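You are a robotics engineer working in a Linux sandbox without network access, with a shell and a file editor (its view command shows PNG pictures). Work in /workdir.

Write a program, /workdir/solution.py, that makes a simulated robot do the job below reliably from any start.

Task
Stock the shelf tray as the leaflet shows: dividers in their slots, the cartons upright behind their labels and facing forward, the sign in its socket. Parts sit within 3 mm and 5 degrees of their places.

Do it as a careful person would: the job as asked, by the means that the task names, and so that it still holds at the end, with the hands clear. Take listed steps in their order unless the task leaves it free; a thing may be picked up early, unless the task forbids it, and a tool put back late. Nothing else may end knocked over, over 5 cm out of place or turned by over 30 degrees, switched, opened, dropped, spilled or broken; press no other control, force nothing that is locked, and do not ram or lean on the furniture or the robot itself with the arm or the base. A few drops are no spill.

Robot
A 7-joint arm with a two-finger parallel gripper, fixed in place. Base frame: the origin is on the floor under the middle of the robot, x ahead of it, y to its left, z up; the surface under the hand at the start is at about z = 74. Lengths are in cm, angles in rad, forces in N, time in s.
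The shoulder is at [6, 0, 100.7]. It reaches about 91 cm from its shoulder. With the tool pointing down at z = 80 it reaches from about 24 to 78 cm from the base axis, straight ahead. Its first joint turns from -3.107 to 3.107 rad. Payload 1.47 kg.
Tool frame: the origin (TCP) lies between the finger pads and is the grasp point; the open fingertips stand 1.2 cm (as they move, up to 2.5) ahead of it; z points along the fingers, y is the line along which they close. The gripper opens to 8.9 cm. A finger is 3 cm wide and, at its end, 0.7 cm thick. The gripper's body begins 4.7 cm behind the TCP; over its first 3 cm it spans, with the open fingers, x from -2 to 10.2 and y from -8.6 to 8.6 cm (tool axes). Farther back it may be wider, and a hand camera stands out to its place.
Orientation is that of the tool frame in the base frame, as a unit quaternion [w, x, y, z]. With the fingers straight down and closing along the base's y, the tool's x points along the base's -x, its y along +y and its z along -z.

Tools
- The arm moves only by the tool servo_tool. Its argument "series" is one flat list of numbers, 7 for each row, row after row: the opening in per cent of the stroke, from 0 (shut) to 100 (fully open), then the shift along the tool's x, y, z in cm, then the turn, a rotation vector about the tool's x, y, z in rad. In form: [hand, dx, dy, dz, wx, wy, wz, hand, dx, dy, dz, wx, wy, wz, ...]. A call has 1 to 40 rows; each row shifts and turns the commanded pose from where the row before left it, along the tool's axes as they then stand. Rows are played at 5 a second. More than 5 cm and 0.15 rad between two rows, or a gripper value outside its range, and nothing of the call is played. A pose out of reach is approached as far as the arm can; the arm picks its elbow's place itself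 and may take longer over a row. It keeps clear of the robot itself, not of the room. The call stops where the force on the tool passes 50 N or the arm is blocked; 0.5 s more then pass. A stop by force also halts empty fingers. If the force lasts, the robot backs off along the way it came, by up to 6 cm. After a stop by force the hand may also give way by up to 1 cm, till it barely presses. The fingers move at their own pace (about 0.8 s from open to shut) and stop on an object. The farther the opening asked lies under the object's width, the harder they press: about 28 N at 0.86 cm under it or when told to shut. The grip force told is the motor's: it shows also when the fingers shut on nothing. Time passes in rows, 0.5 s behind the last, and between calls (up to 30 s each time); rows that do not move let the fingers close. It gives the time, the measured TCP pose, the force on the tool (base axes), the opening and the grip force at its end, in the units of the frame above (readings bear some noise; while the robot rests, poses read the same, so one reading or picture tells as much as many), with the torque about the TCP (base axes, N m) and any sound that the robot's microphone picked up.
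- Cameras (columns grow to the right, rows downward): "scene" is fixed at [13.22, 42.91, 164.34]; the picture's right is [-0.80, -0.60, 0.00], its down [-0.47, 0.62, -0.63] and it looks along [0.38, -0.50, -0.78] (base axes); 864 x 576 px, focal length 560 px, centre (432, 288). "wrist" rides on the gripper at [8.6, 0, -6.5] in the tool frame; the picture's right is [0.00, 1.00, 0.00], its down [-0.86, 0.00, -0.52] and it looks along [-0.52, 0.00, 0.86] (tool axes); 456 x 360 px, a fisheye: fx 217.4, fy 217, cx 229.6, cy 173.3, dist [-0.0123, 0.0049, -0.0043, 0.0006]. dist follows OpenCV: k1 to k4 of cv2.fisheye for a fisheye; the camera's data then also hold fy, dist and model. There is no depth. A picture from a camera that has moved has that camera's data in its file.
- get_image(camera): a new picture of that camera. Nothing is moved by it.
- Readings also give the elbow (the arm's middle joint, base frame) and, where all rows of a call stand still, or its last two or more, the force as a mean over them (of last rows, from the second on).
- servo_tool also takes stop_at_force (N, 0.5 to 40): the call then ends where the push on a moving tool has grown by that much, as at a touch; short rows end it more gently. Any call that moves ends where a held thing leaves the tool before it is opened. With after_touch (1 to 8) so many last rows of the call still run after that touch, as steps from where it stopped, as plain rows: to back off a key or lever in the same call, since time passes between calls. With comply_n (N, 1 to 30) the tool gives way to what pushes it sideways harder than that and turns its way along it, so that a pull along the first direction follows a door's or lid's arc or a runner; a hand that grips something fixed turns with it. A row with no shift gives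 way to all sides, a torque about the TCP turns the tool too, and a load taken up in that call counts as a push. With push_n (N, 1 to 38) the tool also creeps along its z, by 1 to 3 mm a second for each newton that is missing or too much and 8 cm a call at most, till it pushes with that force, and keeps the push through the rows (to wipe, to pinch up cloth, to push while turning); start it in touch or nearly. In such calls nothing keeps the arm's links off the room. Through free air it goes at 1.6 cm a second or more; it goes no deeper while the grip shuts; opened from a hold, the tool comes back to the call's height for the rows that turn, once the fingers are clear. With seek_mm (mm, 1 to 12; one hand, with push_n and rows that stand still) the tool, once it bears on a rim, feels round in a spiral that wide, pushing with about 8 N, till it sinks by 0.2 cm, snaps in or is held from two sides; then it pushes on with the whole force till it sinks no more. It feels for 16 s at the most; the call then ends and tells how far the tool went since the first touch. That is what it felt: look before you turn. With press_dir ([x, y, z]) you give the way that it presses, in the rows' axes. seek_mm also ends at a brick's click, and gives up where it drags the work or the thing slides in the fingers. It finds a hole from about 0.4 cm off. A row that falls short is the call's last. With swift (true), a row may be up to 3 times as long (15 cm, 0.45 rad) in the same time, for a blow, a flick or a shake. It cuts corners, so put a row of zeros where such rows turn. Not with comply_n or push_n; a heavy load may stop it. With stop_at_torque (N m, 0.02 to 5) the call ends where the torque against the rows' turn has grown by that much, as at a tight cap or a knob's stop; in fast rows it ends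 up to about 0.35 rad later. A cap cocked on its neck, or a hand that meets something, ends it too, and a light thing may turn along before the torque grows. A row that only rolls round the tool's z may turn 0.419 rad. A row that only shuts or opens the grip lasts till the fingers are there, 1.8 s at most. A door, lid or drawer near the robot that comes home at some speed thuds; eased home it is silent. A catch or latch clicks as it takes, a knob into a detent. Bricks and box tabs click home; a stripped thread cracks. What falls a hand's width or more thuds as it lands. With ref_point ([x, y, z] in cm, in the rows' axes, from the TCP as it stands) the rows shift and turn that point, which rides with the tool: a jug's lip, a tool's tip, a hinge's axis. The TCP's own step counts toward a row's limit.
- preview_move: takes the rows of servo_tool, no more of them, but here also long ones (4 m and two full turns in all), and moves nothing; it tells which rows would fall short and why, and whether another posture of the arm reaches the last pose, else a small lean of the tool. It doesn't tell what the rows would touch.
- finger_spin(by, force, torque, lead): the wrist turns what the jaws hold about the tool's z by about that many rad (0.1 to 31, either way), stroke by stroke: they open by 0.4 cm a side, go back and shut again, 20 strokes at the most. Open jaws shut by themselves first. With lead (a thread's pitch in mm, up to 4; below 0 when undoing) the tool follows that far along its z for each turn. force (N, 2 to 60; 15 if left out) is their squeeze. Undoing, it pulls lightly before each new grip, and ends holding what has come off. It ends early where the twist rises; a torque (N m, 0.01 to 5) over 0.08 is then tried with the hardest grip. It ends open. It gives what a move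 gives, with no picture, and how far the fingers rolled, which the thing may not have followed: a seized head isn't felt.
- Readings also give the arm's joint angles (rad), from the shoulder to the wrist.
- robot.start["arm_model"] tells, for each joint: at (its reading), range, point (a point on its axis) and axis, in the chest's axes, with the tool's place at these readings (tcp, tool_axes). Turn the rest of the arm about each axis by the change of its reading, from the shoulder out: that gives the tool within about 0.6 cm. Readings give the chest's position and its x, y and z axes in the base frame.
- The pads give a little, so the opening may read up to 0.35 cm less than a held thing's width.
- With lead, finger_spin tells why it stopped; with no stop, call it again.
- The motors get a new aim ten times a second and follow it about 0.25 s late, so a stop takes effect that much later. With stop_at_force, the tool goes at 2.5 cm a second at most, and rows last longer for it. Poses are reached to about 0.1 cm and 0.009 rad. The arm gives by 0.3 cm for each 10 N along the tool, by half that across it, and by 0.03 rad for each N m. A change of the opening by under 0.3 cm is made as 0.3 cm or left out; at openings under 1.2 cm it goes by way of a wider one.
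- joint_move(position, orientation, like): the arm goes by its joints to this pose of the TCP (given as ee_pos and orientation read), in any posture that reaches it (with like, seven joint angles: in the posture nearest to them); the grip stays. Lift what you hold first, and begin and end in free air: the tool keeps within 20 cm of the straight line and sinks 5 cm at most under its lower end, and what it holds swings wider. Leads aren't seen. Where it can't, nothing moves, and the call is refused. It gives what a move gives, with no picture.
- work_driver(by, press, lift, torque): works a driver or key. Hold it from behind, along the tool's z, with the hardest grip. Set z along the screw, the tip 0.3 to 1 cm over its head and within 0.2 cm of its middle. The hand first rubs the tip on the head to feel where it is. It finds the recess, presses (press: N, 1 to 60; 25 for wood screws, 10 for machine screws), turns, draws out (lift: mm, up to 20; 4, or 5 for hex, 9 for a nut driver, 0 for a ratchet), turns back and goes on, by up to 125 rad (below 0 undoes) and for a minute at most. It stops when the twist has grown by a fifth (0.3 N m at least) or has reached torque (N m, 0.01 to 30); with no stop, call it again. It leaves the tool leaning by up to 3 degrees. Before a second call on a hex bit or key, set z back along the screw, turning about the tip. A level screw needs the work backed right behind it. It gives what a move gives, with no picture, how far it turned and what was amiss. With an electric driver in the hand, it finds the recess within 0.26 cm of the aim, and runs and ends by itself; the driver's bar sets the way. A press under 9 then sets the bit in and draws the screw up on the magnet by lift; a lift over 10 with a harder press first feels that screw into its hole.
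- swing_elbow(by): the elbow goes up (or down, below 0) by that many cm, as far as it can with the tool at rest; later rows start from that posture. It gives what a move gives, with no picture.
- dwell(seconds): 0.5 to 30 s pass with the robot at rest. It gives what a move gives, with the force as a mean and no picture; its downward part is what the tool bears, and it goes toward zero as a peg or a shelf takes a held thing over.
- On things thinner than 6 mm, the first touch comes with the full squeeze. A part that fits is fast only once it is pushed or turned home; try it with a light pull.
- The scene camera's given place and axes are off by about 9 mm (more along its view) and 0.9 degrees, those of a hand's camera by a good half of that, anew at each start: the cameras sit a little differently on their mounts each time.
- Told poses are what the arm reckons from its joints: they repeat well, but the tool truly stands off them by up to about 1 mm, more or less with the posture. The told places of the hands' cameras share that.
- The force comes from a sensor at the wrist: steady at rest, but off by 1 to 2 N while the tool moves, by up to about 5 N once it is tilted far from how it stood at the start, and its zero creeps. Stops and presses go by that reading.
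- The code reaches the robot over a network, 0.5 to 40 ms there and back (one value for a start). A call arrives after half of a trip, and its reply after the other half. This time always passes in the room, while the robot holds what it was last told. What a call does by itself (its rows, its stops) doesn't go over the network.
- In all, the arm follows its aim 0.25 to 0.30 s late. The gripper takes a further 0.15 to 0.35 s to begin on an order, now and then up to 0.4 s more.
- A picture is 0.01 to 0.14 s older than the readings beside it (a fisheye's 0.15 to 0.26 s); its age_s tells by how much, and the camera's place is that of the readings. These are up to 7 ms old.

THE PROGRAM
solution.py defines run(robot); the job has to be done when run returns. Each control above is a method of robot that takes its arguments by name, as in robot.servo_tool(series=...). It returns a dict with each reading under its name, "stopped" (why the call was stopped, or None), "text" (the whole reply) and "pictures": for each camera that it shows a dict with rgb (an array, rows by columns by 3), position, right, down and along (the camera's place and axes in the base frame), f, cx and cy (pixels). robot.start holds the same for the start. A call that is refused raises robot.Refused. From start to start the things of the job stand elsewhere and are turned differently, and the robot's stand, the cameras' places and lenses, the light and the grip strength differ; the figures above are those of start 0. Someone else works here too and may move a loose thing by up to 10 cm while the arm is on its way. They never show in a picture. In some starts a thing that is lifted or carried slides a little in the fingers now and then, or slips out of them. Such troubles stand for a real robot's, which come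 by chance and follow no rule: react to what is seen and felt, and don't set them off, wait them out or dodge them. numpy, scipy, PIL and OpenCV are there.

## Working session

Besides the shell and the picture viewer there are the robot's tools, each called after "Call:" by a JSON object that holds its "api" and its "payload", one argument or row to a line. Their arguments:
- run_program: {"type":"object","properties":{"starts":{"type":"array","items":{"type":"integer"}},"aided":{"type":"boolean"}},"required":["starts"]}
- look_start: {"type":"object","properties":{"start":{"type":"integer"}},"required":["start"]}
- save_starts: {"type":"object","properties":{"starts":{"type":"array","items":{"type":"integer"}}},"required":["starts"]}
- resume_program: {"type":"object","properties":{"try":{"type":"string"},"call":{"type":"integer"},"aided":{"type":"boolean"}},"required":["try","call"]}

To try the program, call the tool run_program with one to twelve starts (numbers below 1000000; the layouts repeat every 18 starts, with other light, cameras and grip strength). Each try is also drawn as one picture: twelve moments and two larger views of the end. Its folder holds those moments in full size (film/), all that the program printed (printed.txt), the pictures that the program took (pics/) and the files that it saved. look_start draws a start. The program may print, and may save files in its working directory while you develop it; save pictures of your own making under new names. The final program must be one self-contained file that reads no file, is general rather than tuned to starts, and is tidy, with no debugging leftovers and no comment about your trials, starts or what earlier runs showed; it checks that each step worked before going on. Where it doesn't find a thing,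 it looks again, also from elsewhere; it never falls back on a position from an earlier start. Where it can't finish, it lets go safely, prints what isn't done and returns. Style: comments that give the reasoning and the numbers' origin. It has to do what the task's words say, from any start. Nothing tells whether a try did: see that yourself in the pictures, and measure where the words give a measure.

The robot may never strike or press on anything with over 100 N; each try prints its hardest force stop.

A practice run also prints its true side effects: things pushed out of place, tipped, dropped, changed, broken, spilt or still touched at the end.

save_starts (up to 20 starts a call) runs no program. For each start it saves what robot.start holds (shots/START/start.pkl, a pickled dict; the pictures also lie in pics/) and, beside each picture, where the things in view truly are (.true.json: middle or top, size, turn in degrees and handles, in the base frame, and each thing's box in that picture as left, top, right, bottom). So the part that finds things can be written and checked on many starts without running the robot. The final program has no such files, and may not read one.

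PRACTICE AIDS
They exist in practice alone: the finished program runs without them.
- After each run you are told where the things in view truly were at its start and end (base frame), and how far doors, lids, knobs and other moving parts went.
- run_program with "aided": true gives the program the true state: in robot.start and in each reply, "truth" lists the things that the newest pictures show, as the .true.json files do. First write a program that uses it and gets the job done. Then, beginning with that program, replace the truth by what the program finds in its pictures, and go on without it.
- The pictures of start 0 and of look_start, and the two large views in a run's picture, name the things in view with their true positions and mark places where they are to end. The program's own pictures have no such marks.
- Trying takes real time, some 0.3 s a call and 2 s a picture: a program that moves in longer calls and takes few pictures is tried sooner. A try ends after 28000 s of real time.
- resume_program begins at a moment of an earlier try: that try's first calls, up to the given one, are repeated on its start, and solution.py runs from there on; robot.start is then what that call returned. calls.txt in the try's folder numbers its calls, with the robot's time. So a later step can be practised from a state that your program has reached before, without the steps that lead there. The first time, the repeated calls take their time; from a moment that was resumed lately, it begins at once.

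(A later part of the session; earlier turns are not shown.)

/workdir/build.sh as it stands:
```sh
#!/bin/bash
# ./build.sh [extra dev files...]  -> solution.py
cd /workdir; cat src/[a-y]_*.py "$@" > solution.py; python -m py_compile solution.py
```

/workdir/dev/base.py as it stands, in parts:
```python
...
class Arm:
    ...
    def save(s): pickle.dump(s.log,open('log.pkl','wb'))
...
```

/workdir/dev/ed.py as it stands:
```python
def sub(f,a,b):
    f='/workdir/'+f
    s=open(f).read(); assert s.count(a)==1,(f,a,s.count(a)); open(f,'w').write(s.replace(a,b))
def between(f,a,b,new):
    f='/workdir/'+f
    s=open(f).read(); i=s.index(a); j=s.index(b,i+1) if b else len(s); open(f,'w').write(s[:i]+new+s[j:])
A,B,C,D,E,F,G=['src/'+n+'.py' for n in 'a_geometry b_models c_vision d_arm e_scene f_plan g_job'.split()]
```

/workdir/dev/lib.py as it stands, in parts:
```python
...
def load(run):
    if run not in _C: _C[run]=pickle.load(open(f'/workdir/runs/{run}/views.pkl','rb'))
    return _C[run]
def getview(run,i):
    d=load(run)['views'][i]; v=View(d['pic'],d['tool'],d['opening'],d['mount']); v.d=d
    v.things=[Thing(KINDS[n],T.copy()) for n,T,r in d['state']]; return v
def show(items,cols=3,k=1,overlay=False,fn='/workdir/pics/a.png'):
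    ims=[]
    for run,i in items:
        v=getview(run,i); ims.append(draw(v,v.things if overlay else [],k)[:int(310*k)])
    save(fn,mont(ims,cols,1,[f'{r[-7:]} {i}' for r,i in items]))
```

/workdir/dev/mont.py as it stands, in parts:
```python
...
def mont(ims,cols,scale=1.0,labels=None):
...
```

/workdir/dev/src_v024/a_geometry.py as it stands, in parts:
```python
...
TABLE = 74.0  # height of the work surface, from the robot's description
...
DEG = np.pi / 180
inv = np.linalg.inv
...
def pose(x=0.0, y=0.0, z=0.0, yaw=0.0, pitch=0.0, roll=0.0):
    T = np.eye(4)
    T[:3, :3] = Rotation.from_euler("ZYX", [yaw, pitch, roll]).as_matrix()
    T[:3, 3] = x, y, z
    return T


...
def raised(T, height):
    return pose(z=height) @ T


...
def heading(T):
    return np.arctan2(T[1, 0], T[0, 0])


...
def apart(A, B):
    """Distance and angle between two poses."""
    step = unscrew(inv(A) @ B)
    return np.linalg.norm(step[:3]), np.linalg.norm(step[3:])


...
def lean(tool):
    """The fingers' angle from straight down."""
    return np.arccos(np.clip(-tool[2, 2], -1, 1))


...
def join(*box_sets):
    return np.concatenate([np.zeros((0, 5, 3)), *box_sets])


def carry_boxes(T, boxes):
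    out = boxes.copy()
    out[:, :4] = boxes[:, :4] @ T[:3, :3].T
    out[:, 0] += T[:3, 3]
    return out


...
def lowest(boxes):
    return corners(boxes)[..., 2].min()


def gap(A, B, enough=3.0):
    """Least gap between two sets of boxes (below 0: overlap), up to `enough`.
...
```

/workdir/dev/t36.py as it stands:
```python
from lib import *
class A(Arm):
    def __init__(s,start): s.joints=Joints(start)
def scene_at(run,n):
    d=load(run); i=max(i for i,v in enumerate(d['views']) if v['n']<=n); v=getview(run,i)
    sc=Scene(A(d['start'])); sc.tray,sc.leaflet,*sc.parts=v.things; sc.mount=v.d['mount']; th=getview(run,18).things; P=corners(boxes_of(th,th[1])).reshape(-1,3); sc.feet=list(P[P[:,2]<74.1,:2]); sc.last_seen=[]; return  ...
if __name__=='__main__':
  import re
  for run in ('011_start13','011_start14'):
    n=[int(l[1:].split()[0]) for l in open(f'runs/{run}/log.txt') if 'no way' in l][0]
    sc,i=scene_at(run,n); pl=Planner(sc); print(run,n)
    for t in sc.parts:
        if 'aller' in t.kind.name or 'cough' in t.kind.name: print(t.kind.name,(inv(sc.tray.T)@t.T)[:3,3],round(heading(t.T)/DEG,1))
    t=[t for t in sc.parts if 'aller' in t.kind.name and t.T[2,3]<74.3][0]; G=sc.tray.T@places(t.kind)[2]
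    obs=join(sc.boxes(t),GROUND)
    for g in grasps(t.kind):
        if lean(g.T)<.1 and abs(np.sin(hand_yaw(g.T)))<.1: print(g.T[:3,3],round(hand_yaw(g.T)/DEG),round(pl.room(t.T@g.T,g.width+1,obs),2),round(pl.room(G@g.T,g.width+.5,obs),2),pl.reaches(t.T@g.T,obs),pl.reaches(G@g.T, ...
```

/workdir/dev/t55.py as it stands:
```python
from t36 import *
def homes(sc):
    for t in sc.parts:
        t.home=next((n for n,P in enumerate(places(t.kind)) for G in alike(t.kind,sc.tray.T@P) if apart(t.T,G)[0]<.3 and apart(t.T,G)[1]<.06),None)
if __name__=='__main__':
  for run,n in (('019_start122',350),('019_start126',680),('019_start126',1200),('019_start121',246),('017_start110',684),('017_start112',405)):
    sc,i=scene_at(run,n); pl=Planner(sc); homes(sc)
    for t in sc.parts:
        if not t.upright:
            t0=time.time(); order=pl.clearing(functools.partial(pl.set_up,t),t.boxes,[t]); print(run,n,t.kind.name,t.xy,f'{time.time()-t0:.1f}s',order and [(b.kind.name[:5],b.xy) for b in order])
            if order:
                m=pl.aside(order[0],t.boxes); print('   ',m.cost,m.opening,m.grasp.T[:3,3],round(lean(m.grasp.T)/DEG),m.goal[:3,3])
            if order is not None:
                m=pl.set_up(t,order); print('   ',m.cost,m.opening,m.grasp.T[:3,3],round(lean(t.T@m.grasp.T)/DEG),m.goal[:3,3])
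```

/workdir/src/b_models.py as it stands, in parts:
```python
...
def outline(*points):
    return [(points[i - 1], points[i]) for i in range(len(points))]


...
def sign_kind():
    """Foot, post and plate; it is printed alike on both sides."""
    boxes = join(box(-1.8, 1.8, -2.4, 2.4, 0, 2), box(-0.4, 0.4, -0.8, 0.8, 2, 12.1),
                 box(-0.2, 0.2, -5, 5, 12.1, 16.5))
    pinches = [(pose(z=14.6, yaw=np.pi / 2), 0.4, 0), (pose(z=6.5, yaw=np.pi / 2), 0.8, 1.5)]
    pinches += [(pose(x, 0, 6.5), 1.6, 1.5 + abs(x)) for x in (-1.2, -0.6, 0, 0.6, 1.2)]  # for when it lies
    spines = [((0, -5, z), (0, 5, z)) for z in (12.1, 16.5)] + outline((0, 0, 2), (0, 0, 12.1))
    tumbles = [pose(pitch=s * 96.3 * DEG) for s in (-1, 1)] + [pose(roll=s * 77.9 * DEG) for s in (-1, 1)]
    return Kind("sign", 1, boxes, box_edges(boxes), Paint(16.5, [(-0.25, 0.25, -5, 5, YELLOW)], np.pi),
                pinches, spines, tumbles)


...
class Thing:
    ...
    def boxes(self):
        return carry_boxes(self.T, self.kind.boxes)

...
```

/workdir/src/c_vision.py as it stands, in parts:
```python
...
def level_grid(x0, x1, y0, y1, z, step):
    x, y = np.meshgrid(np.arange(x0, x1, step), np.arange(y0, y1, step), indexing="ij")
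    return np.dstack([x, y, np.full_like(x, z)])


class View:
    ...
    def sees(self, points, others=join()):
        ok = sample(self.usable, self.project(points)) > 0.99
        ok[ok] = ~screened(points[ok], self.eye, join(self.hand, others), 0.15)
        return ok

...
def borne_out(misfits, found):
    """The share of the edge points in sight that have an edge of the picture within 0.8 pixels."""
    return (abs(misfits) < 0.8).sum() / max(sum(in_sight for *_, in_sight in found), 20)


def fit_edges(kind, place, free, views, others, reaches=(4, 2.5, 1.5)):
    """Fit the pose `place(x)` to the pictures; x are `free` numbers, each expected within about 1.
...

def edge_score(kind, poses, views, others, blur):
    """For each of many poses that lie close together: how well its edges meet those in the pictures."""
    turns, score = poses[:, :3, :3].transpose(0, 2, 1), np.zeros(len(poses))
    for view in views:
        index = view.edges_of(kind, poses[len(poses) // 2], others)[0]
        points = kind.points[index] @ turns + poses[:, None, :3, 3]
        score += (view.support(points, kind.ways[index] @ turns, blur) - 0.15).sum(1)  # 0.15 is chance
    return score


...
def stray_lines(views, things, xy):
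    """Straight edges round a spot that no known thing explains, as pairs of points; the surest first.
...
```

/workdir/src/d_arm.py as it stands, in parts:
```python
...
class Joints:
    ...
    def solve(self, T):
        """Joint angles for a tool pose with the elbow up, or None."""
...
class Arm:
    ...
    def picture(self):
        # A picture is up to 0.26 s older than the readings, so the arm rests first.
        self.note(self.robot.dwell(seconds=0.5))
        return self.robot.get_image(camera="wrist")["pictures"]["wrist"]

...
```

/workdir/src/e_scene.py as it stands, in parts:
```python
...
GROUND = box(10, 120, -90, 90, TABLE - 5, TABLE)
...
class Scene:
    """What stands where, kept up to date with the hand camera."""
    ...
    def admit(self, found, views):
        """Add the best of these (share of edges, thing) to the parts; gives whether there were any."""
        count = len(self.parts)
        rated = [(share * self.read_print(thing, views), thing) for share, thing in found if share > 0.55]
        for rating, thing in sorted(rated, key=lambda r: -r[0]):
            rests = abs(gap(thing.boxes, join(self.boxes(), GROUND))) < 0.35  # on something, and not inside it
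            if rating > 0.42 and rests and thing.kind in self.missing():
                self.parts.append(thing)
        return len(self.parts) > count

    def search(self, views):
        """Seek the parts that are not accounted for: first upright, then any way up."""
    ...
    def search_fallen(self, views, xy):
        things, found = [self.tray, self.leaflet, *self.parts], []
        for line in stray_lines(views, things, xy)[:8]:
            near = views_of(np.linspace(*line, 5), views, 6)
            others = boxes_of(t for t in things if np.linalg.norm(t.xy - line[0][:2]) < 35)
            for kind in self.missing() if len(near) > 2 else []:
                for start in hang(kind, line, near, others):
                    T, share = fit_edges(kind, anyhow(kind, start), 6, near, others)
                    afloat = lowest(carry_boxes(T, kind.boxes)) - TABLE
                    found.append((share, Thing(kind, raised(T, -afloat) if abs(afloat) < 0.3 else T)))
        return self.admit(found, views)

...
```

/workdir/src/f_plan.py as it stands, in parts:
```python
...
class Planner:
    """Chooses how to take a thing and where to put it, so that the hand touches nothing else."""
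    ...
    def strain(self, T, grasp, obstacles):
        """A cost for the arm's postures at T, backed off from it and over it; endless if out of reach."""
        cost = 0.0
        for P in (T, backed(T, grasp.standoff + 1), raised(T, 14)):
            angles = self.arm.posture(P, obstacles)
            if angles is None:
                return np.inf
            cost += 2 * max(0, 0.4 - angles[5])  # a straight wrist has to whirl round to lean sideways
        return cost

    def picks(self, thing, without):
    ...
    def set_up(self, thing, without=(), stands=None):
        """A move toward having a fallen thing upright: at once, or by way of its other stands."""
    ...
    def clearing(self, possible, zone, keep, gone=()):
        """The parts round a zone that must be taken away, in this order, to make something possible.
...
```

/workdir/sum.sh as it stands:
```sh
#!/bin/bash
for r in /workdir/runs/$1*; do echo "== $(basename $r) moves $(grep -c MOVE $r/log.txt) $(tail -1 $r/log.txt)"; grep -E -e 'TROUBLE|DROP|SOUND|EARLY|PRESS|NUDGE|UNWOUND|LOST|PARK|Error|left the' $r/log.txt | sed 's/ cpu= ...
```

View /workdir/pics/a.png

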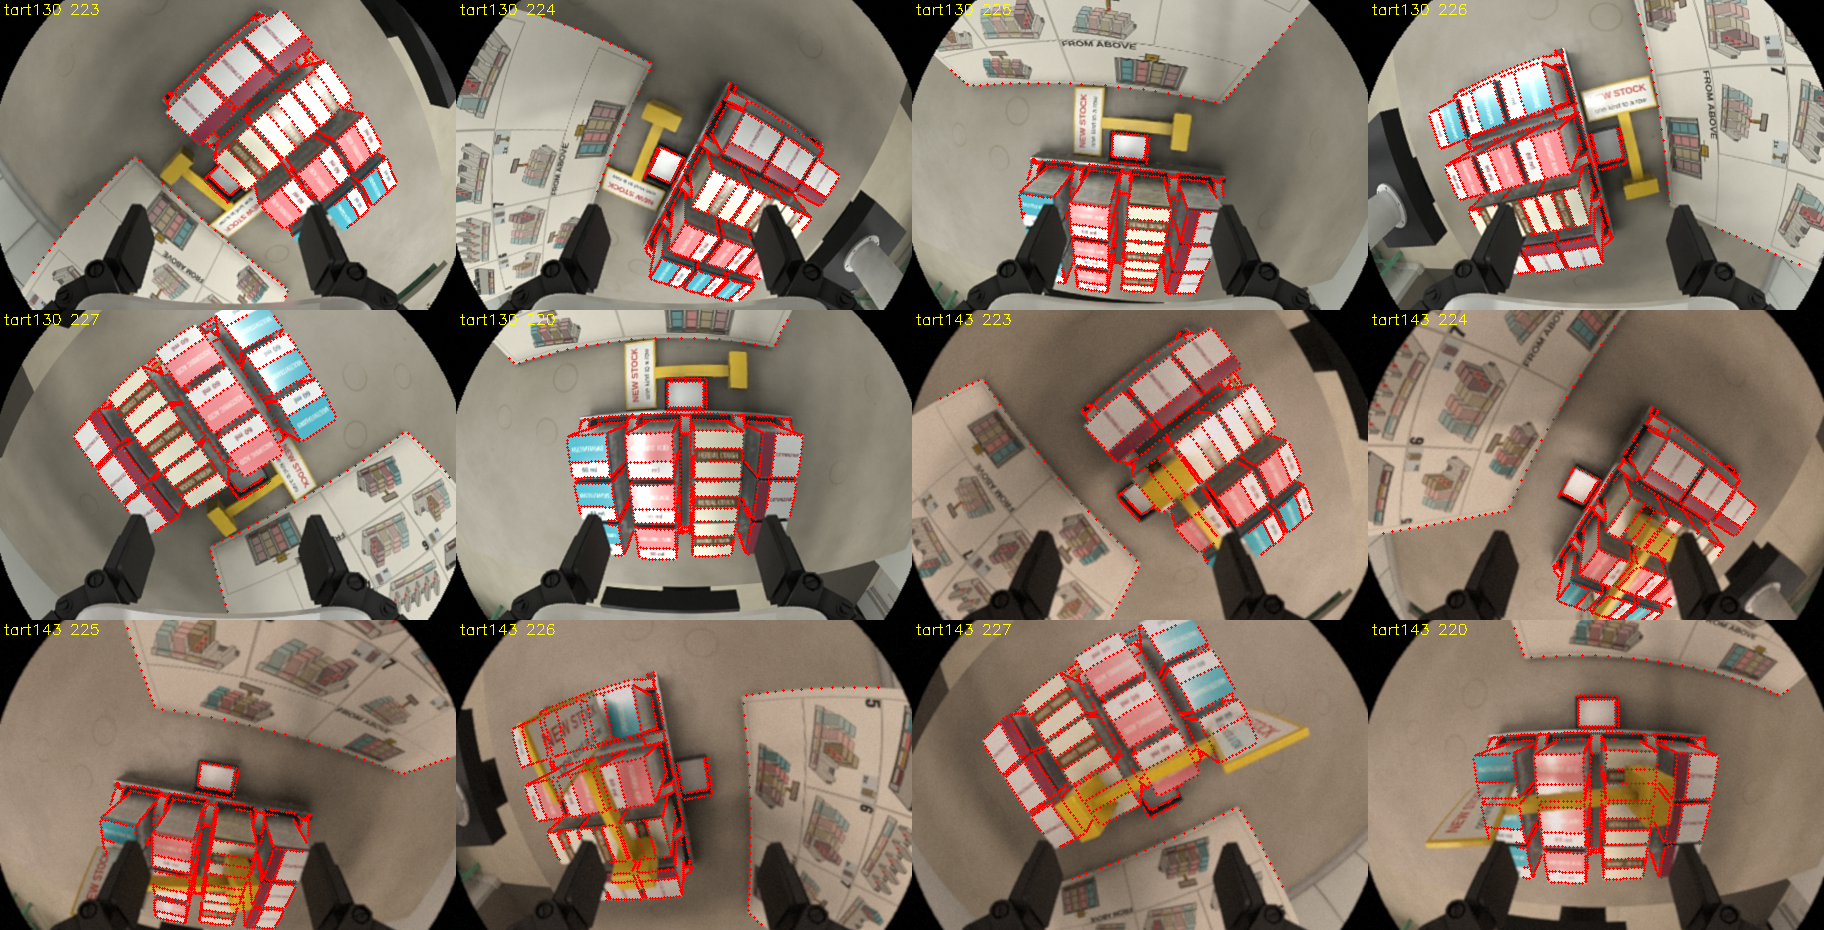

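```bash
cd /workdir; python - <<'E'
import glob,re
rows=[]
for f in sorted(glob.glob('runs/01[6-9]*/log.txt')+glob.glob('runs/02[034]*/log.txt')):
    L=open(f).read().split('\n')
    for i,l in enumerate(L):
        if 'TROUBLE' in l and ('left the tool' in l or 'slipped' in l):
            mv=[x for x in L[:i] if ' MOVE ' in x][-1]
            lost=[x for x in L[i-1:i+3] if 'LOST' in x]
            adm=[x for x in L[i:i+200] if 'admit True' in x]
            st=re.search(r'MOVE (\w+)[^(]*\(([^)]*)\)',mv)
            a=re.search(r'\(([^)]*)\)\*',adm[0]).group(1) if adm and '*' in adm[0] else None
            r=re.search(r'row (\d+)',l)
            if st.group(2).endswith('l0.0') and st.group(1) in('sign','divider'):
                print(f[5:17],st.group(1)[:5],'row',r and r.group(1),'from',st.group(2),'lost',lost and lost[0].split('(')[1][:-1],'->',a)
            if st.group(2).endswith('l0.0'): rows.append((st.group(1),a))
import collections
print(collections.Counter((k if k in('sign','divider') else 'carton', a and a.endswith('l0.0')) for k,a in rows))
E
grep -E "TROUBLE|MOVE|DROP|LOST|admit True" runs/024_start144/log.txt | sed 's/ cpu=[0-9]*//' | cut -c1-150 | head -24; grep -B3 -A3 "blocked" runs/024_start140/log.txt | sed 's/ cpu=[0-9]*//' | cut -c1-220 | head -8
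```

```text
017_start111 sign row 28 from 33.18,-24.77,74.00 y-16.9 l0.0 lost 43.48,-12.04,88.73 y54.5 l0.3 -> 41.12,-15.00,74.00 y37.9 l0.0
018_start202 divid row 8 from 39.43,-17.63,74.00 y-0.3 l0.0 lost 39.42,-17.59,84.63 y-0.0 l0.1 -> 39.35,-17.62,74.00 y-0.0 l0.0
018_start208 divid row 30 from 36.96,40.25,74.00 y-2.7 l0.0 lost 38.97,16.50,84.64 y-117.5 l0.1 -> 37.34,19.35,74.00 y76.9 l0.0
019_start127 divid row 9 from 37.17,43.41,74.00 y-11.3 l0.0 lost 36.49,43.02,82.78 y-11.4 l0.5 -> 37.95,44.01,74.75 y173.5 l88.7
023_start130 divid row 7 from 37.79,31.52,74.00 y-5.0 l0.0 lost 37.90,31.49,84.50 y-5.0 l0.0 -> 37.99,31.49,74.00 y-5.2 l0.0
023_start134 sign row 9 from 42.12,-32.03,74.00 y49.0 l0.0 lost 42.21,-31.98,88.07 y49.3 l0.2 -> 42.28,-32.14,74.00 y48.9 l0.0
023_start135 sign row 8 from 56.98,-22.84,74.00 y29.5 l0.0 lost 56.92,-22.87,85.79 y29.6 l0.2 -> 58.72,-22.71,75.70 y-89.2 l70.2
024_start141 divid row 7 from 35.87,-26.37,74.00 y-1.2 l0.0 lost 36.50,-25.10,80.63 y-1.1 l0.0 -> 35.90,-26.06,74.00 y-1.5 l0.0
Counter({('carton', True): 35, ('divider', True): 4, ('carton', False): 4, ('sign', True): 2, ('divider', False): 1, ('sign', False): 1})
[45 t=66]   admit True div 0.95(40.42,10.57,74.00 y-10.6 l0.0)* asc 0.94(57.59,-30.59,74.00 y-15.7 l0.0)* asc 0.94(56.60,35.46,74.00 y43.0 l0.0)* div 
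[60 t=118] MOVE divider (40.42,10.57,74.00 y-10.6 l0.0) -> (-0.00,12.80,0.60 y0.0 l0.0) cost 0.00 open 3.4 grasp (0.00,0.00,5.39 y0.0 l0.0)
[80 t=173] MOVE divider (42.70,24.56,74.00 y6.6 l0.0) -> (0.00,6.40,0.60 y180.0 l0.0) cost 0.06 open 3.4 grasp (-0.00,-0.00,5.39 y180.0 l0.0)
[100 t=224] MOVE divider (45.36,17.05,74.00 y-4.5 l0.0) -> (0.00,0.00,0.60 y180.0 l0.0) cost 0.06 open 3.4 grasp (-0.00,-0.00,5.39 y180.0 l0.0)
[119 t=273] MOVE divider (43.46,-36.10,74.00 y-1.1 l0.0) -> (0.00,-6.40,0.60 y180.0 l0.0) cost 1.59 open 2.2 grasp (-0.00,-0.00,5.39 y180.0 l0.0)
[143 t=325] MOVE divider (39.92,-32.72,74.00 y1.3 l0.0) -> (0.00,-12.80,0.60 y0.0 l0.0) cost 1.15 open 3.4 grasp (-0.44,0.00,5.30 y0.0 l24.0)
[152 t=343] DROP at row 7 of 15 (42.94,-26.22,85.90 y0.4 l24.0)
[153 t=344] TROUBLE dropped on purpose ['0.87']
[153 t=344] LOST divider (43.41,-26.22,80.61 y0.4 l0.4)
[213 t=445]   admit True div 0.89(38.51,-33.46,74.66 y0.0 l89.7)* div 0.89(38.51,-33.46,74.66 y0.0 l89.8) div 0.89(38.51,-33.46,74.66 y0.0 l89.7) div 
[213 t=445] MOVE divider (38.51,-33.46,74.66 y0.0 l89.7) -> PARK(36.31,-32.04,82.20 y-60.0 l90.0) cost 3.61 open 8.2 grasp (-0.40,2.25,3.00 y36.0 l90.
[222 t=490] DROP at row 33 of 39 (39.77,-33.47,90.73 y30.0 l54.0)
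[223 t=491] TROUBLE dropped on purpose ['0.94']
[223 t=491] LOST divider (36.22,-32.03,90.30 y-136.3 l90.0)
[357 t=864]   admit True div 0.70(84.27,13.94,74.50 y4.4 l71.8) div 0.69(83.65,14.42,76.15 y-175.0 l87.6)* div 0.62(82.16,13.94,74.61 y7.7 l73.5) div 
[357 t=864] TROUBLE no way was found to place the divider ['0.12']
[402 t=950] LOST divider (83.65,14.42,76.15 y-175.0 l87.6)
[476 t=1226] TROUBLE one divider was not found ['0.13']
[595 t=1583] TROUBLE one divider was not found ['0.18']
[714 t=1940] TROUBLE one divider was not found ['0.47']
[833 t=2293]   admit True div 0.59(84.31,14.16,75.58 y-178.2 l87.3)* div 0.54(84.30,14.10,75.51 y-177.6 l87.7) div 0.50(82.31,13.75,75.01 y-176.4 l88.
[833 t=2293] TROUBLE no way was found to place the divider ['0.18']
[878 t=2379] LOST divider (84.31,14.16,75.58 y-178.2 l87.3)
[952 t=2674] TROUBLE one divider was not found ['0.41']
[1219 t=2514]    servo 25 F [40.35, 15.99, 77.99] f [-0.2, -0.2, -0.9] g 6.68 0.0 q [ 0.41  0.13  0.22  2.54 -0.96  0.69 -0.78]  
[1220 t=2516]    servo 1  [40.36, 15.99, 78.01] f [-0.2, -0.3, -0.7] g 4.49 20.6 q [ 0.41  0.13  0.22  2.54 -0.96  0.69 -0.78]  
[1221 t=2524]    servo 40  [39.51, 15.44, 86.56] f [-0.2, -0.8, -2.1] g 4.49 20.6 q [ 0.14 -0.37  0.53  3.01  0.49 -0.11 -0.07]  
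[1222 t=2528]    servo 19  [39.28, 15.1, 86.95] f [0.1, -0.5, -3.7] g 4.49 20.4 q [ 0.29 -0.23  0.63  2.95  1.21 -0.36 -0.42] stopped in row 5: the arm was blocked (arm near the robot's body); the 
[1222 t=2528] TROUBLE the arm stopped: stopped in row 5: the arm was blocked (arm near the robot's body); the commanded pose is now the measured one ['0.75']
[1223 t=2536]    servo 40  [40.25, 15.95, 87.03] f [-0.5, -0.4, -1.9] g 4.49 20.6 q [-0.02 -0.19  0.69  2.57 -0.58  0.79 -1.15]  
[1224 t=2538]    servo 4  [40.27, 16.02, 83.03] f [-0.3, -0.3, -1.8] g 4.49 20.1 q [-0.06 -0.05  0.71  2.57 -0.77  0.74 -0.97]  
[1226 t=2539]   view 299
```

```bash
cd /workdir/dev; cat > t63.py <<'E'
from t55 import *
def views_at(run,n0,n1):
    d=load(run); return [getview(run,i) for i,v in enumerate(d['views']) if n0<v['n']<=n1]
if __name__=='__main__':
  for run,n0,n1,xy in (('024_start130',891,953,(59.8,-2.1)),('024_start137',737,873,(42,-32)),('024_start143',950,1013,(65.3,-7.1))):
    sc,i=scene_at(run,n1); V=views_at(run,n0,n1)
    def admit(found,views):
        for sh,t in sorted(found,key=lambda f:-f[0])[:4]: print('  ',round(sh,2),t.T[:3,3],t.xy,round(lean(t.T)/DEG),{o.kind.name[:5]:round(gap(t.boxes,o.boxes),2) for o in [sc.tray,sc.leaflet,*sc.parts] if gap(t.boxes,o.boxes)<.5},round(lowest(t.boxes),2))
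    sc.admit=admit; t0=time.time(); print(run,len(V)); sc.search_fallen(V,np.array(xy)); print(time.time()-t0)
  d=load('024_start137'); idx=[i for i,v in enumerate(d['views']) if 737<v['n']<=873]
  best=[i for i in idx if getview('024_start137',i).sees(np.array([[30,-22,75.]]))[0]]; print(idx,best)
  best=sorted(best,key=lambda i:np.linalg.norm(getview('024_start137',i).eye[:2]-(30,-22)))[:8]
  show([('024_start137',i) for i in best],4,1)
E
python t63.py
```

```text
024_start130 20
   0.73 [65.16 -7.9  76.02] [65.04  0.27] 82 {'tray': np.float64(0.27), 'leafl': np.float64(0.21)} 73.5
   0.73 [65.16 -7.9  76.02] [65.04  0.27] 82 {'tray': np.float64(0.27), 'leafl': np.float64(0.21)} 73.5
   0.73 [65.17 -7.9  76.01] [65.05  0.26] 82 {'tray': np.float64(0.27), 'leafl': np.float64(0.2)} 73.49
   0.73 [65.16 -7.91 76.01] [65.04  0.26] 82 {'tray': np.float64(0.27), 'leafl': np.float64(0.2)} 73.5
18.045711517333984
024_start137 42
   0.51 [ 39.53 -29.57  76.04] [ 31.43 -29.97] 79 {} 72.55
   0.51 [ 39.55 -30.89  76.05] [ 31.44 -30.7 ] 79 {} 72.56
   0.5 [ 39.54 -31.03  76.03] [ 31.44 -30.77] 79 {} 72.46
   0.49 [ 39.53 -31.29  76.02] [ 31.43 -30.87] 79 {} 72.38
10.668619871139526
024_start143 20
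   0.95 [57.73 -3.52 78.21] [ 57.48 -11.52] 76 {'tray': np.float64(-0.99), 'divid': np.float64(-1.55), 'ascor': np.float64(-0.92), 'aller': np.float64(-1.03), 'cough': np.float64(-0.14)} 73.6
   0.93 [57.1  -2.97 74.71] [ 57.07 -11.21] 93 {'tray': np.float64(-1.93), 'divid': np.float64(-0.63), 'ascor': np.float64(-0.9), 'aller': np.float64(-1.29), 'cough': np.float64(-1.0)} 72.67
   0.52 [93.72 -2.81 92.15] [86.54 -1.9 ] 61 {'leafl': np.float64(-2.23)} 82.73
   0.49 [94.47 -2.39 90.67] [86.9  -1.71] 67 {'leafl': np.float64(-2.58)} 82.73
33.77521347999573
[153, 154, 155, 156, 157, 158, 159, 160, 161, 162, 163, 164, 165, 166, 167, 168, 169, 170, 171, 172, 173, 174, 175, 176, 177, 178, 179, 180, 181, 182, 183, 184, 185, 186, 187, 188, 189, 190, 191, 192, 193, 194] [153, 154, 161, 162, 164, 166, 167, 169, 170, 172, 173, 174, 175, 176, 177, 178, 179, 180, 181, 184, 189, 190, 191, 192]
```

View /workdir/pics/a.png

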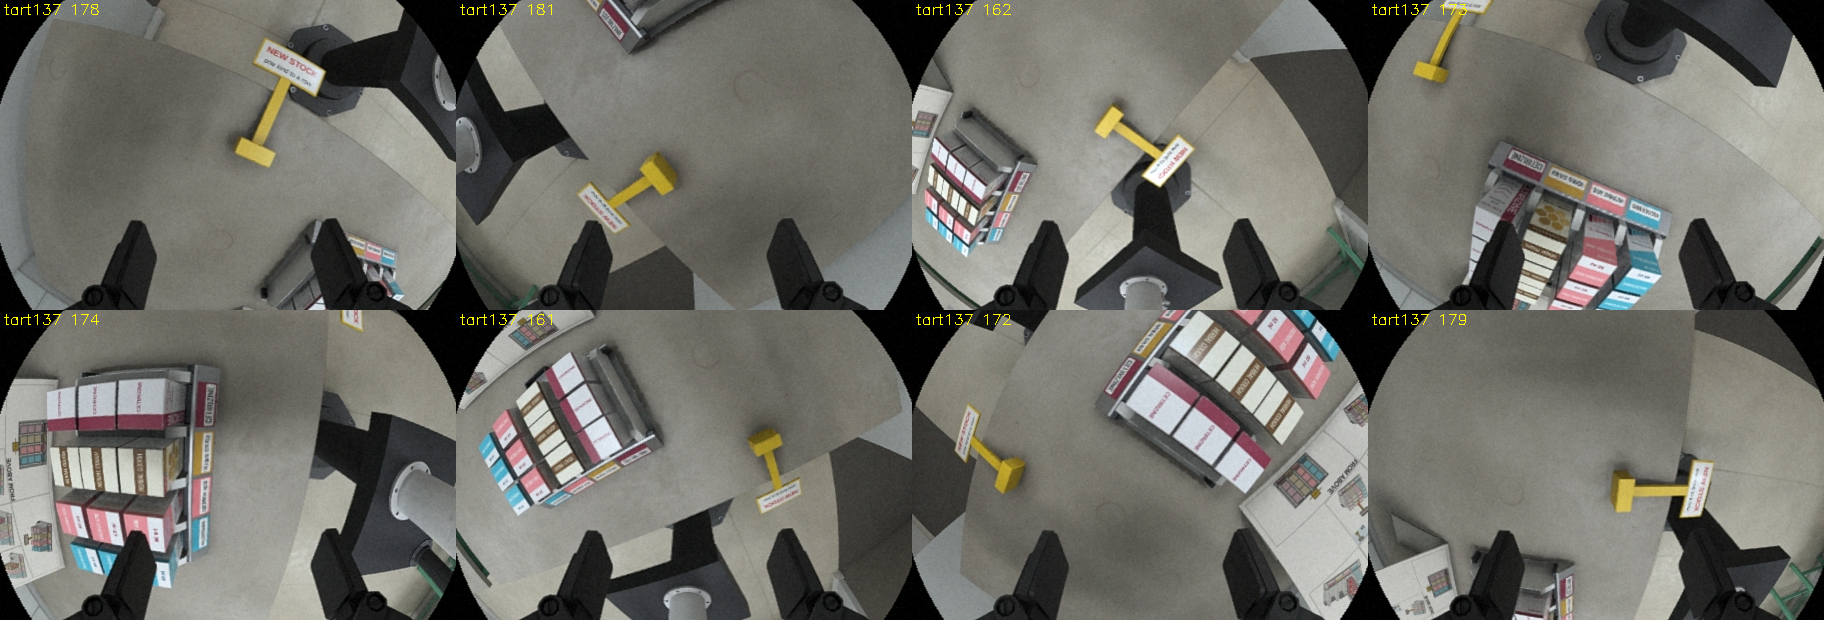

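```bash
cd /workdir; python - <<'E'
import glob,re,numpy as np
for pat in ('018','024'):
  for f in sorted(glob.glob(f'runs/{pat}*/log.txt')):
    q=[float(m.split()[3]) for m in re.findall(r' q \[([^\]]*)\]',open(f).read())]
    print(f[5:17],np.sort(q)[-1],end='; ')
E
cd dev; python - <<'E'
from ed import *
sub(C,"max(sum(in_sight for *_, in_sight in found), 20)","max(sum(in_sight for *_, in_sight in found), 20 * len(found), 1)")
sub(C,'''    """The share of the edge points in sight that have an edge of the picture within 0.8 pixels."""
''','''    """The share of the edge points in sight that have an edge of the picture within 0.8 pixels.

    Fewer than 20 points to a picture may match by chance, so they are taken as a share of 20.
    """
''')
sub(E,"if abs(afloat) < 0.3 else T","if -0.7 < afloat < 0.3 else T")
E
cat > t64.py <<'E'
from t63 import *
run,n0,n1,xy=('024_start143',950,1013,np.array((65.3,-7.1)))
sc,i=scene_at(run,n1); V=views_at(run,n0,n1)
t0=time.time(); L=stray_lines(V,[sc.tray,sc.leaflet,*sc.parts],xy); print(len(L),time.time()-t0)
for a,b in L[:24]: print(a,b)
views = [v for v in V if v.sees(level_grid(xy[0] - 20, xy[0] + 20, xy[1] - 20, xy[1] + 20, TABLE + 5, 4).reshape(-1, 3)).mean() > 0.2]
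views = sorted(views, key=lambda v: np.linalg.norm(v.eye[:2] - xy))[:10]
save('/workdir/pics/a.png',mont([v.picture['rgb'][:310] for v in views[:8]],4,1,[str(v.eye.round()) for v in views[:8]]))
E
python t64.py
```

```text
018_start200 2.88; 018_start201 2.77; 018_start202 2.58; 018_start203 2.84; 018_start204 2.71; 018_start205 2.77; 018_start206 2.75; 018_start207 2.72; 018_start208 2.84; 018_start209 2.51; 024_start130 2.66; 024_start133 3.06; 024_start137 2.52; 024_start140 3.01; 024_start141 2.81; 024_start142 2.7; 024_start143 2.62; 024_start144 2.64; 19 3.883136749267578
[60.65 -7.67 89.  ] [60.55 -0.79 90.8 ]
[ 54.74 -19.25  76.4 ] [ 59.27 -19.4   76.1 ]
[60.75 -0.41 89.9 ] [60.78 -4.6  88.7 ]
[78.94  1.53 85.1 ] [79.29 -2.67 83.9 ]
[58.17  2.81 91.7 ] [59.21  4.32 82.4 ]
[ 69.98 -10.54  83.6 ] [ 67.37 -11.95  88.4 ]
[67.51 -4.51 88.7 ] [ 68.36 -21.21  86.  ]
[61.   -3.93 90.8 ] [60.99 -6.25 89.9 ]
[ 65.38 -12.31  89.3 ] [65.4   1.53 89.9 ]
[64.9  -9.22 78.5 ] [ 64.85 -12.88  78.2 ]
[57.27  0.13 90.5 ] [56.89  0.47 88.1 ]
[ 78.77 -10.1   84.5 ] [ 79.05 -13.01  83.6 ]
[59.41 -1.11 90.2 ] [59.69 -3.11 89.9 ]
[ 59.1  -13.32  88.7 ] [ 61.4  -13.33  88.7 ]
[60.12 -3.19 90.8 ] [60.45 -1.16 91.7 ]
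[70.03 -0.85 91.4 ] [ 69.84 -17.27  90.2 ]
[63.23  1.85 86.3 ] [59.72  1.9  86.  ]
[62.87  1.51 89.  ] [62.98  3.58 89.6 ]
[ 62.26 -13.2   80.35] [ 72.91 -16.41  90.8 ]
```

View /workdir/pics/a.png

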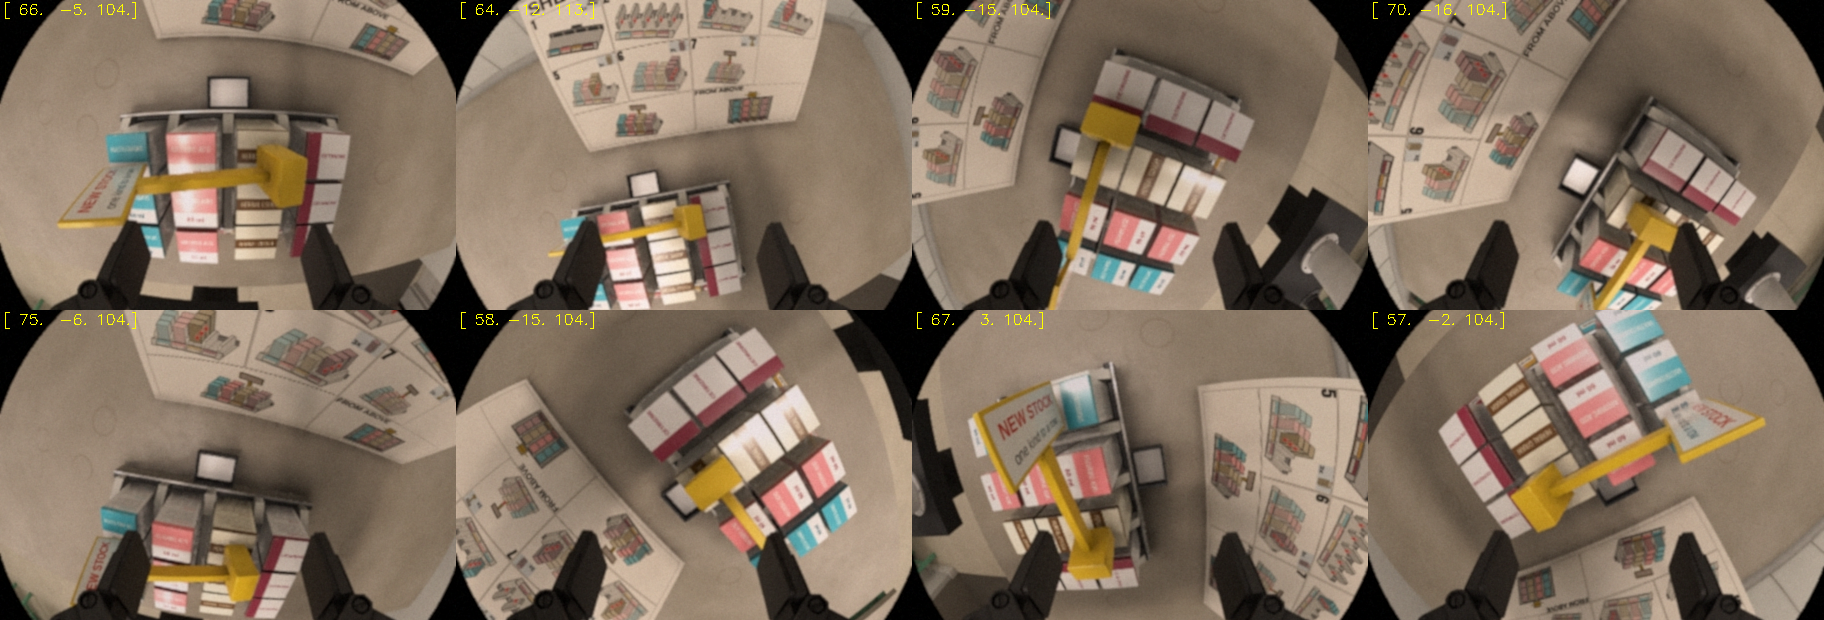

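```bash
cd /workdir/dev; python - <<'E'
from ed import *
sub(B,"""    spines = [((0, -5, z), (0, 5, z)) for z in (12.1, 16.5)] + outline((0, 0, 2), (0, 0, 12.1))
""","""    spines = [((0, -5, z), (0, 5, z)) for z in (12.1, 16.5)]
    for y in (-0.8, 0.8):
        spines += outline((0.4, y, 2), (0.4, y, 12.1))
""")
E
cat > t65.py <<'E'
from t63 import *
for run,n0,n1,xy in (('024_start130',891,953,(59.8,-2.1)),('024_start137',737,873,(42,-32)),('024_start143',950,1013,(65.3,-7.1)),('024_start133',880,941,(57.8,-32.4)),('024_start133',1024,1102,(57.8,-20)),('024_start133',1186,1250,(55.3,-21.6)),('024_start144',223,357,(68,32))):
    sc,i=scene_at(run,n1); V=views_at(run,n0,n1); homes(sc)
    def admit(found,views):
        for sh,t in sorted(found,key=lambda f:-f[0])[:2]: print('  ',t.kind.name,round(sh,2),t.T[:3,3],t.xy,round(lean(t.T)/DEG),{o.kind.name[:5]:float(round(gap(t.boxes,o.boxes),2)) for o in [sc.tray,sc.leaflet,*sc.parts] if gap(t.boxes,o.boxes)<.5},round(lowest(t.boxes),2))
        return Scene.admit(sc,found,views)
    sc.admit=admit; t0=time.time(); print(run,len(V)); ok=sc.search_fallen(V,np.array(xy)); print(ok,round(time.time()-t0))
    if ok:
        t=sc.parts[-1]; pl=Planner(sc); order=pl.clearing(functools.partial(pl.set_up,t),t.boxes,[t]); print('   order',order and [(b.kind.name[:5],b.xy) for b in order])
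        if order is not None:
            m=pl.set_up(t,order); print('   ',m.cost,m.opening,m.grasp.T[:3,3],round(lean(t.T@m.grasp.T)/DEG),m.goal[:3,3])
E
python t65.py
```

```text
024_start130 20
   sign 0.75 [65.16 -7.9  76.51] [65.04  0.27] 82 {'tray': 0.27, 'leafl': 0.24} 74.0
   sign 0.75 [65.16 -7.9  76.52] [65.04  0.27] 82 {'tray': 0.27, 'leafl': 0.24} 74.0
True 22
   order None
024_start137 42
   sign 0.76 [ 39.54 -30.34  76.09] [ 31.44 -30.41] 79 {} 72.72
   sign 0.76 [ 39.54 -30.34  76.09] [ 31.44 -30.41] 79 {} 72.72
False 12
024_start143 20
   sign 0.64 [57.73 -3.52 78.61] [ 57.48 -11.52] 76 {'tray': -0.6, 'divid': -1.55, 'ascor': -0.92, 'aller': -1.03, 'cough': -0.14} 74.0
   sign 0.57 [ 60.34 -10.14  87.5 ] [60.18 -2.14] 104 {'multi': -0.0, 'cough': -0.14} 85.16
True 47
   order []
    3.371700248703603 2.6 [-0.   -0.62 15.45] 40 [60.19 20.46 74.  ]
024_start133 19
   sign 0.77 [ 56.81 -27.65  76.32] [ 58.4  -19.62] 83 {} 74.0
   sign 0.77 [ 56.81 -27.65  76.31] [ 58.4  -19.62] 83 {} 74.0
True 12
   order []
    7.3208438908345235 3.8000000000000003 [ 2.15 -0.    7.05] 37 [ 58.2  -19.99  74.  ]
024_start133 24
   sign 0.77 [ 55.28 -21.54  76.51] [ 63.35 -20.31] 82 {} 74.0
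   sign 0.77 [ 55.28 -21.54  76.52] [ 63.35 -20.31] 82 {} 74.0
True 14
   order []
    3.5560214728165565 3.8000000000000003 [ 2.29 -0.    6.39] 2 [ 68.9  -19.99  76.01]
024_start133 19
   sign 0.76 [ 54.97 -22.96  76.45] [ 62.77 -20.5 ] 82 {} 74.0
   sign 0.76 [ 54.98 -22.96  76.46] [ 62.77 -20.5 ] 82 {} 74.0
True 13
   order []
    3.5532967011939935 3.8000000000000003 [ 2.29 -0.    6.39] 2 [ 68.9  -19.99  76.01]
024_start144 41
   divider 0.58 [82.16 13.94 74.61] [82.42 11.08] 106 {'leafl': -1.57} 72.85
   divider 0.54 [83.65 14.42 76.15] [83.9  11.43] 92 {'leafl': -0.15} 74.91
False 5
```

```bash
cd /workdir; python - <<'E'
import glob,re,numpy as np
for pat in ('018','024'):
  for f in sorted(glob.glob(f'runs/{pat}*/log.txt')):
    q=[float(m.split()[3]) for m in re.findall(r' F .* q \[([^\]]*)\]',open(f).read())]
    print(f[5:17],np.sort(q)[-1],end='; ')
E
grep -E "^\[12(1[0-9]|2[0-2]) .*MOVE" runs/024_start140/log.txt
cd dev; python - <<'E'
from ed import *
sub(E,"""                    afloat = lowest(carry_boxes(T, kind.boxes)) - TABLE
                    found.append((share, Thing(kind, raised(T, -afloat) if -0.7 < afloat < 0.3 else T)))
""","""                    found.append((share, Thing(kind, laid(kind, T))))
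""")
sub(C,'''def edge_score(''','''def laid(kind, T):
    """A fitted pose without its errors in height and tilt, where the thing rests on the table."""
    for stand in kind.stands:
        spot = T @ inv(stand)
        level = pose(*spot[:2, 3], TABLE, heading(spot))
        shift, turn = apart(spot, level)
        if shift < 0.35 and turn < 2.5 * DEG:
            return level @ stand
    afloat = lowest(carry_boxes(T, kind.boxes)) - TABLE
    return raised(T, -afloat) if abs(afloat) < 0.3 else T


def edge_score(''')
sub(B,"""    pinches += [(pose(x, 0, 6.5), 1.6, 1.5 + abs(x)) for x in (-1.2, -0.6, 0, 0.6, 1.2)]  # for when it lies
""","""    # When it lies, it is taken by the sides of its post, or else of its foot.
    pinches += [(pose(x, 0, 6.5), 1.6, 1.5 + abs(x)) for x in (-1.2, -0.6, 0, 0.6, 1.2)]
    pinches += [(pose(x, 0, 1), 4.8, 4) for x in (-1.6, 1.6)]
""")
E
python t65.py
```

```text
018_start200 2.7; 018_start201 2.66; 018_start202 2.58; 018_start203 2.68; 018_start204 2.71; 018_start205 2.77; 018_start206 2.75; 018_start207 2.58; 018_start208 2.78; 018_start209 2.47; 024_start130 2.61; 024_start133 2.88; 024_start137 2.48; 024_start140 2.88; 024_start141 2.73; 024_start142 2.7; 024_start143 2.53; 024_start144 2.64; [1213 t=2496 cpu=376] MOVE multivitamin carton (44.95,10.14,76.27 y-141.5 l89.9) -> PARK(40.71,14.29,74.00 y60.0 l0.0) cost 4.39 open 6.7 grasp (0.00,1.61,7.47 y-90.0 l60.0)
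024_start130 20
   sign 0.75 [65.17 -7.96 76.01] [65.05  0.24] 84 {'tray': 0.28, 'leafl': 0.2} 74.0
   sign 0.75 [65.17 -7.96 76.01] [65.05  0.24] 84 {'tray': 0.28, 'leafl': 0.2} 74.0
True 22
   order [('cough', array([55.86, -3.21]))]
    8.826861674383133 7.0 [-2.45  0.    1.28] 24 [ 69.76 -20.29  76.01]
024_start137 42
   sign 0.76 [ 39.54 -30.34  76.09] [ 31.44 -30.41] 79 {} 72.72
   sign 0.76 [ 39.54 -30.34  76.09] [ 31.44 -30.41] 79 {} 72.72
False 12
024_start143 20
   sign 0.64 [57.73 -3.52 78.21] [ 57.48 -11.52] 76 {'tray': -0.99, 'divid': -1.55, 'ascor': -0.92, 'aller': -1.03, 'cough': -0.14} 73.6
   sign 0.57 [ 60.34 -10.14  87.5 ] [60.18 -2.14] 104 {'multi': -0.0, 'cough': -0.14} 85.16
True 44
   order []
    3.371700248703603 2.6 [-0.   -0.62 15.45] 40 [60.19 20.46 74.  ]
024_start133 19
   sign 0.77 [ 56.81 -27.68  76.01] [ 58.4  -19.64] 84 {} 74.0
   sign 0.77 [ 56.81 -27.68  76.01] [ 58.4  -19.64] 84 {} 74.0
True 12
   order []
    7.801982678346276 3.8000000000000003 [ 2.15 -0.    7.05] 36 [ 58.2  -19.99  74.  ]
024_start133 24
   sign 0.77 [ 55.22 -21.56  76.01] [ 63.32 -20.32] 84 {} 74.0
   sign 0.77 [ 55.22 -21.57  76.01] [ 63.32 -20.32] 84 {} 74.0
True 15
   order []
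    3.563785349627777 3.8000000000000003 [ 2.29 -0.    6.39] 0 [ 68.9  -19.99  76.01]
024_start133 19
   sign 0.76 [ 54.92 -22.98  76.01] [ 62.74 -20.52] 84 {} 74.0
   sign 0.76 [ 54.92 -22.98  76.01] [ 62.74 -20.51] 84 {} 74.0
True 13
   order []
    3.5607071203515335 3.8000000000000003 [ 2.29 -0.    6.39] 0 [ 68.9  -19.99  76.01]
024_start144 41
   divider 0.58 [82.16 13.94 74.61] [82.42 11.08] 106 {'leafl': -1.57} 72.85
   divider 0.54 [83.65 14.42 76.15] [83.9  11.43] 92 {'leafl': -0.15} 74.91
False 5
```

```bash
cd /workdir/dev; python - <<'E'
from ed import *
sub(E,"""            rests = abs(gap(thing.boxes, join(self.boxes(), GROUND))) < 0.35  # on something, and not inside it
""","""            # It must rest on something, and not inside it; an end may dip over the table's edge.
            clear, afloat = gap(thing.boxes, self.boxes()), lowest(thing.boxes) - TABLE
            rests = clear > -0.35 and -2 < min(clear, afloat) < 0.35
""")
sub(F,"""sideways
        return cost""","""sideways
            cost += 10 * max(0, angles[3] - 2.75)  # a folded elbow brings the hand up against the robot
        return cost""")
E
python t65.py 2>&1 | grep -v "^   sign\|^   divider"; python - <<'E'
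from t55 import *
sc,i=scene_at('024_start140',1213); homes(sc); pl=Planner(sc)
t=[t for t in sc.parts if not t.upright][0]; m=pl.set_up(t); print(m.cost,m.goal[:3,3]); P=m.goal@m.grasp.T
print([sc.arm.joints.solve(X) for X in (P,raised(P,5),raised(P,14))])
E
cd ..; for s in 130 137 143; do grep -n -m1 -A1 "LOST sign" runs/024_start$s/log.txt | cut -c1-80 | head -1; sed -n '889,892p;736,738p;949,951p' runs/024_start$s/calls.txt | tr '\n' ';'; echo; done; ./build.sh dev/debug.py
```

```text
024_start130 20
True 22
   order [('cough', array([55.86, -3.21]))]
    8.826861674383133 7.0 [-2.45  0.    1.28] 24 [ 69.76 -20.29  76.01]
024_start137 42
True 13
   order []
    4.744206600895316 3.8000000000000003 [ 2.29 -0.    6.39] 5 [ 46.59 -30.67  76.01]
024_start143 20
True 46
   order []
    3.371700248703603 2.6 [-0.   -0.62 15.45] 40 [60.19 20.46 74.  ]
024_start133 19
True 12
   order []
    7.801982678346276 3.8000000000000003 [ 2.15 -0.    7.05] 36 [ 58.2  -19.99  74.  ]
024_start133 24
True 14
   order []
    3.563785349627777 3.8000000000000003 [ 2.29 -0.    6.39] 0 [ 68.9  -19.99  76.01]
024_start133 19
True 13
   order []
    3.5607071203515335 3.8000000000000003 [ 2.29 -0.    6.39] 0 [ 68.9  -19.99  76.01]
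024_start144 41
False 5
4.394995084802908 [40.72 14.32 74.  ]
[array([ 0.92,  0.09,  0.  ,  2.7 , -1.49,  1.04,  2.74]), array([ 0.93, -0.1 ,  0.  ,  2.73, -1.39,  1.06,  2.55]), array([ 0.95, -0.39,  0.  ,  2.72, -1.23,  1.15,  2.23])]
932:[891 t=1720 cpu=200] LOST sign (59.82,-2.09,88.63 y-0.6 l0.1)
736 1420.2 s servo_tool;737 1425.5 s servo_tool;738 1426.6 s dwell;889 1716.8 s servo_tool;890 1718.2 s servo_tool;891 1719.7 s servo_tool;892 1727.5 s servo_tool;949 1819.5 s dwell;950 1819.5 s get_image;951 1823.1 s servo_tool;
800:[737 t=1493 cpu=201] LOST sign (55.80,-19.26,88.66 y0.2 l0.2)
736 1492.2 s servo_tool;737 1493.3 s servo_tool;738 1501.5 s servo_tool;889 1898.1 s servo_tool;890 1899.1 s dwell;891 1899.1 s get_image;892 1901.1 s servo_tool;949 2023.8 s get_image;950 2027.4 s servo_tool;951 2028.7 s swing_elbow;
1000:[950 t=1976 cpu=266] LOST sign (65.31,-7.12,88.51 y-0.3 l0.2)
736 1528.5 s dwell;737 1528.5 s get_image;738 1530.5 s servo_tool;889 1851.8 s servo_tool;890 1856.5 s servo_tool;891 1857.5 s dwell;892 1857.6 s get_image;949 1974.4 s servo_tool;950 1975.8 s servo_tool;951 1980.5 s servo_tool;
```

```bash
cd /workdir/dev; python - <<'E'
from ed import *
sub(F,"""
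            cost += 10 * max(0, angles[3] - 2.75)  # a folded elbow brings the hand up against the robot""","")
E
cd ..; ./build.sh dev/debug.py
```

```text
(no output)
```

Call:
{"api": "resume_program", "payload": {
  "try": "024_start137",
  "call": 737,
  "aided": true
}}

```text
start 137: the program ran to its end; ended at 2236 s after 616 calls; force stops 0; side effects: none; picture: runs/025_start137/film.png
truly, at the start (base frame, cm): shelf divider middle [41.9, 20.3, 77.0], turned -76.0 degrees; shelf divider middle [43.1, 26.8, 77.0], turned -89.0 degrees; shelf divider middle [42.9, 32.6, 77.0], turned -78.0 degrees; shelf divider middle [41.5, -21.6, 77.0], turned -101.0 degrees; shelf divider middle [43.2, -30.2, 77.0], turned -92.0 degrees; multivitamin carton middle [67.8, -24.4, 79.5], turned 47.0 degrees; multivitamin carton middle [58.6, 19.3, 79.5], turned -91.0 degrees; multivitamin carton middle [69.9, 40.6, 79.5], turned -80.0 degrees; ascorbic acid carton middle [55.3, 41.3, 79.7], turned -82.0 degrees; ascorbic acid carton middle [65.3, -36.5, 79.7], turned 19.0 degrees; ascorbic acid carton middle [57.6, -22.8, 79.7], turned -117.0 degrees; cough syrup carton middle [56.4, 31.6, 79.3], turned -18.0 degrees; cough syrup carton middle [72.6, -36.5, 79.3], turned -99.0 degrees; cough syrup carton middle [52.1, -43.2, 79.3], turned -176.0 degrees; allergy syrup carton middle [66.1, 31.7, 79.3], turned -120.0 degrees; allergy syrup carton middle [56.2, -30.9, 79.3], turned -96.0 degrees
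truly, at the end (base frame, cm): shelf divider middle [56.1, -6.4, 77.6], turned -90.0 degrees; shelf divider middle [55.9, 6.4, 77.6], turned -90.0 degrees; shelf divider middle [56.1, -12.8, 77.6], turned 90.0 degrees; shelf divider middle [56.0, 0.0, 77.6], turned -90.0 degrees; shelf divider middle [56.1, 12.8, 77.6], turned 90.0 degrees; multivitamin carton middle [50.9, 9.7, 80.1], turned -90.0 degrees; multivitamin carton middle [60.9, 9.7, 80.1], turned -90.0 degrees; multivitamin carton middle [56.0, 9.6, 80.1], turned -90.0 degrees; ascorbic acid carton middle [51.0, 3.3, 80.3], turned -90.0 degrees; ascorbic acid carton middle [55.9, 3.3, 80.3], turned -90.0 degrees; ascorbic acid carton middle [61.0, 3.2, 80.3], turned -90.0 degrees; cough syrup carton middle [60.9, -3.2, 79.9], turned -90.0 degrees; cough syrup carton middle [56.1, -3.2, 79.9], turned -90.0 degrees; cough syrup carton middle [51.1, -3.2, 79.9], turned -90.0 degrees; allergy syrup carton middle [55.9, -9.6, 79.9], turned -90.0 degrees; allergy syrup carton middle [61.0, -9.7, 79.9], turned -90.0 degrees
the tray was not found
the tray was not found
the tray was not found
the tray was not found
the tray was not found
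the tray was not found
the tray was not found
the tray was not found
the tray was not found
the tray was not found
the tray was not found
the tray was not found
the tray was not found
the tray was not found
the arm stopped: fell short
the tray was not found
the tray was not found
the tray was not found
the tray was not found
the tray was not found
the tray was not found
Not done: 5 x divider not in place.
Not done: 3 x multivitamin carton not in place.
Not done: 3 x ascorbic acid carton not in place.
Not done: 3 x cough syrup carton not in place.
Not done: 3 x allergy syrup carton not in place.
Not done: 1 x sign not in place.
```

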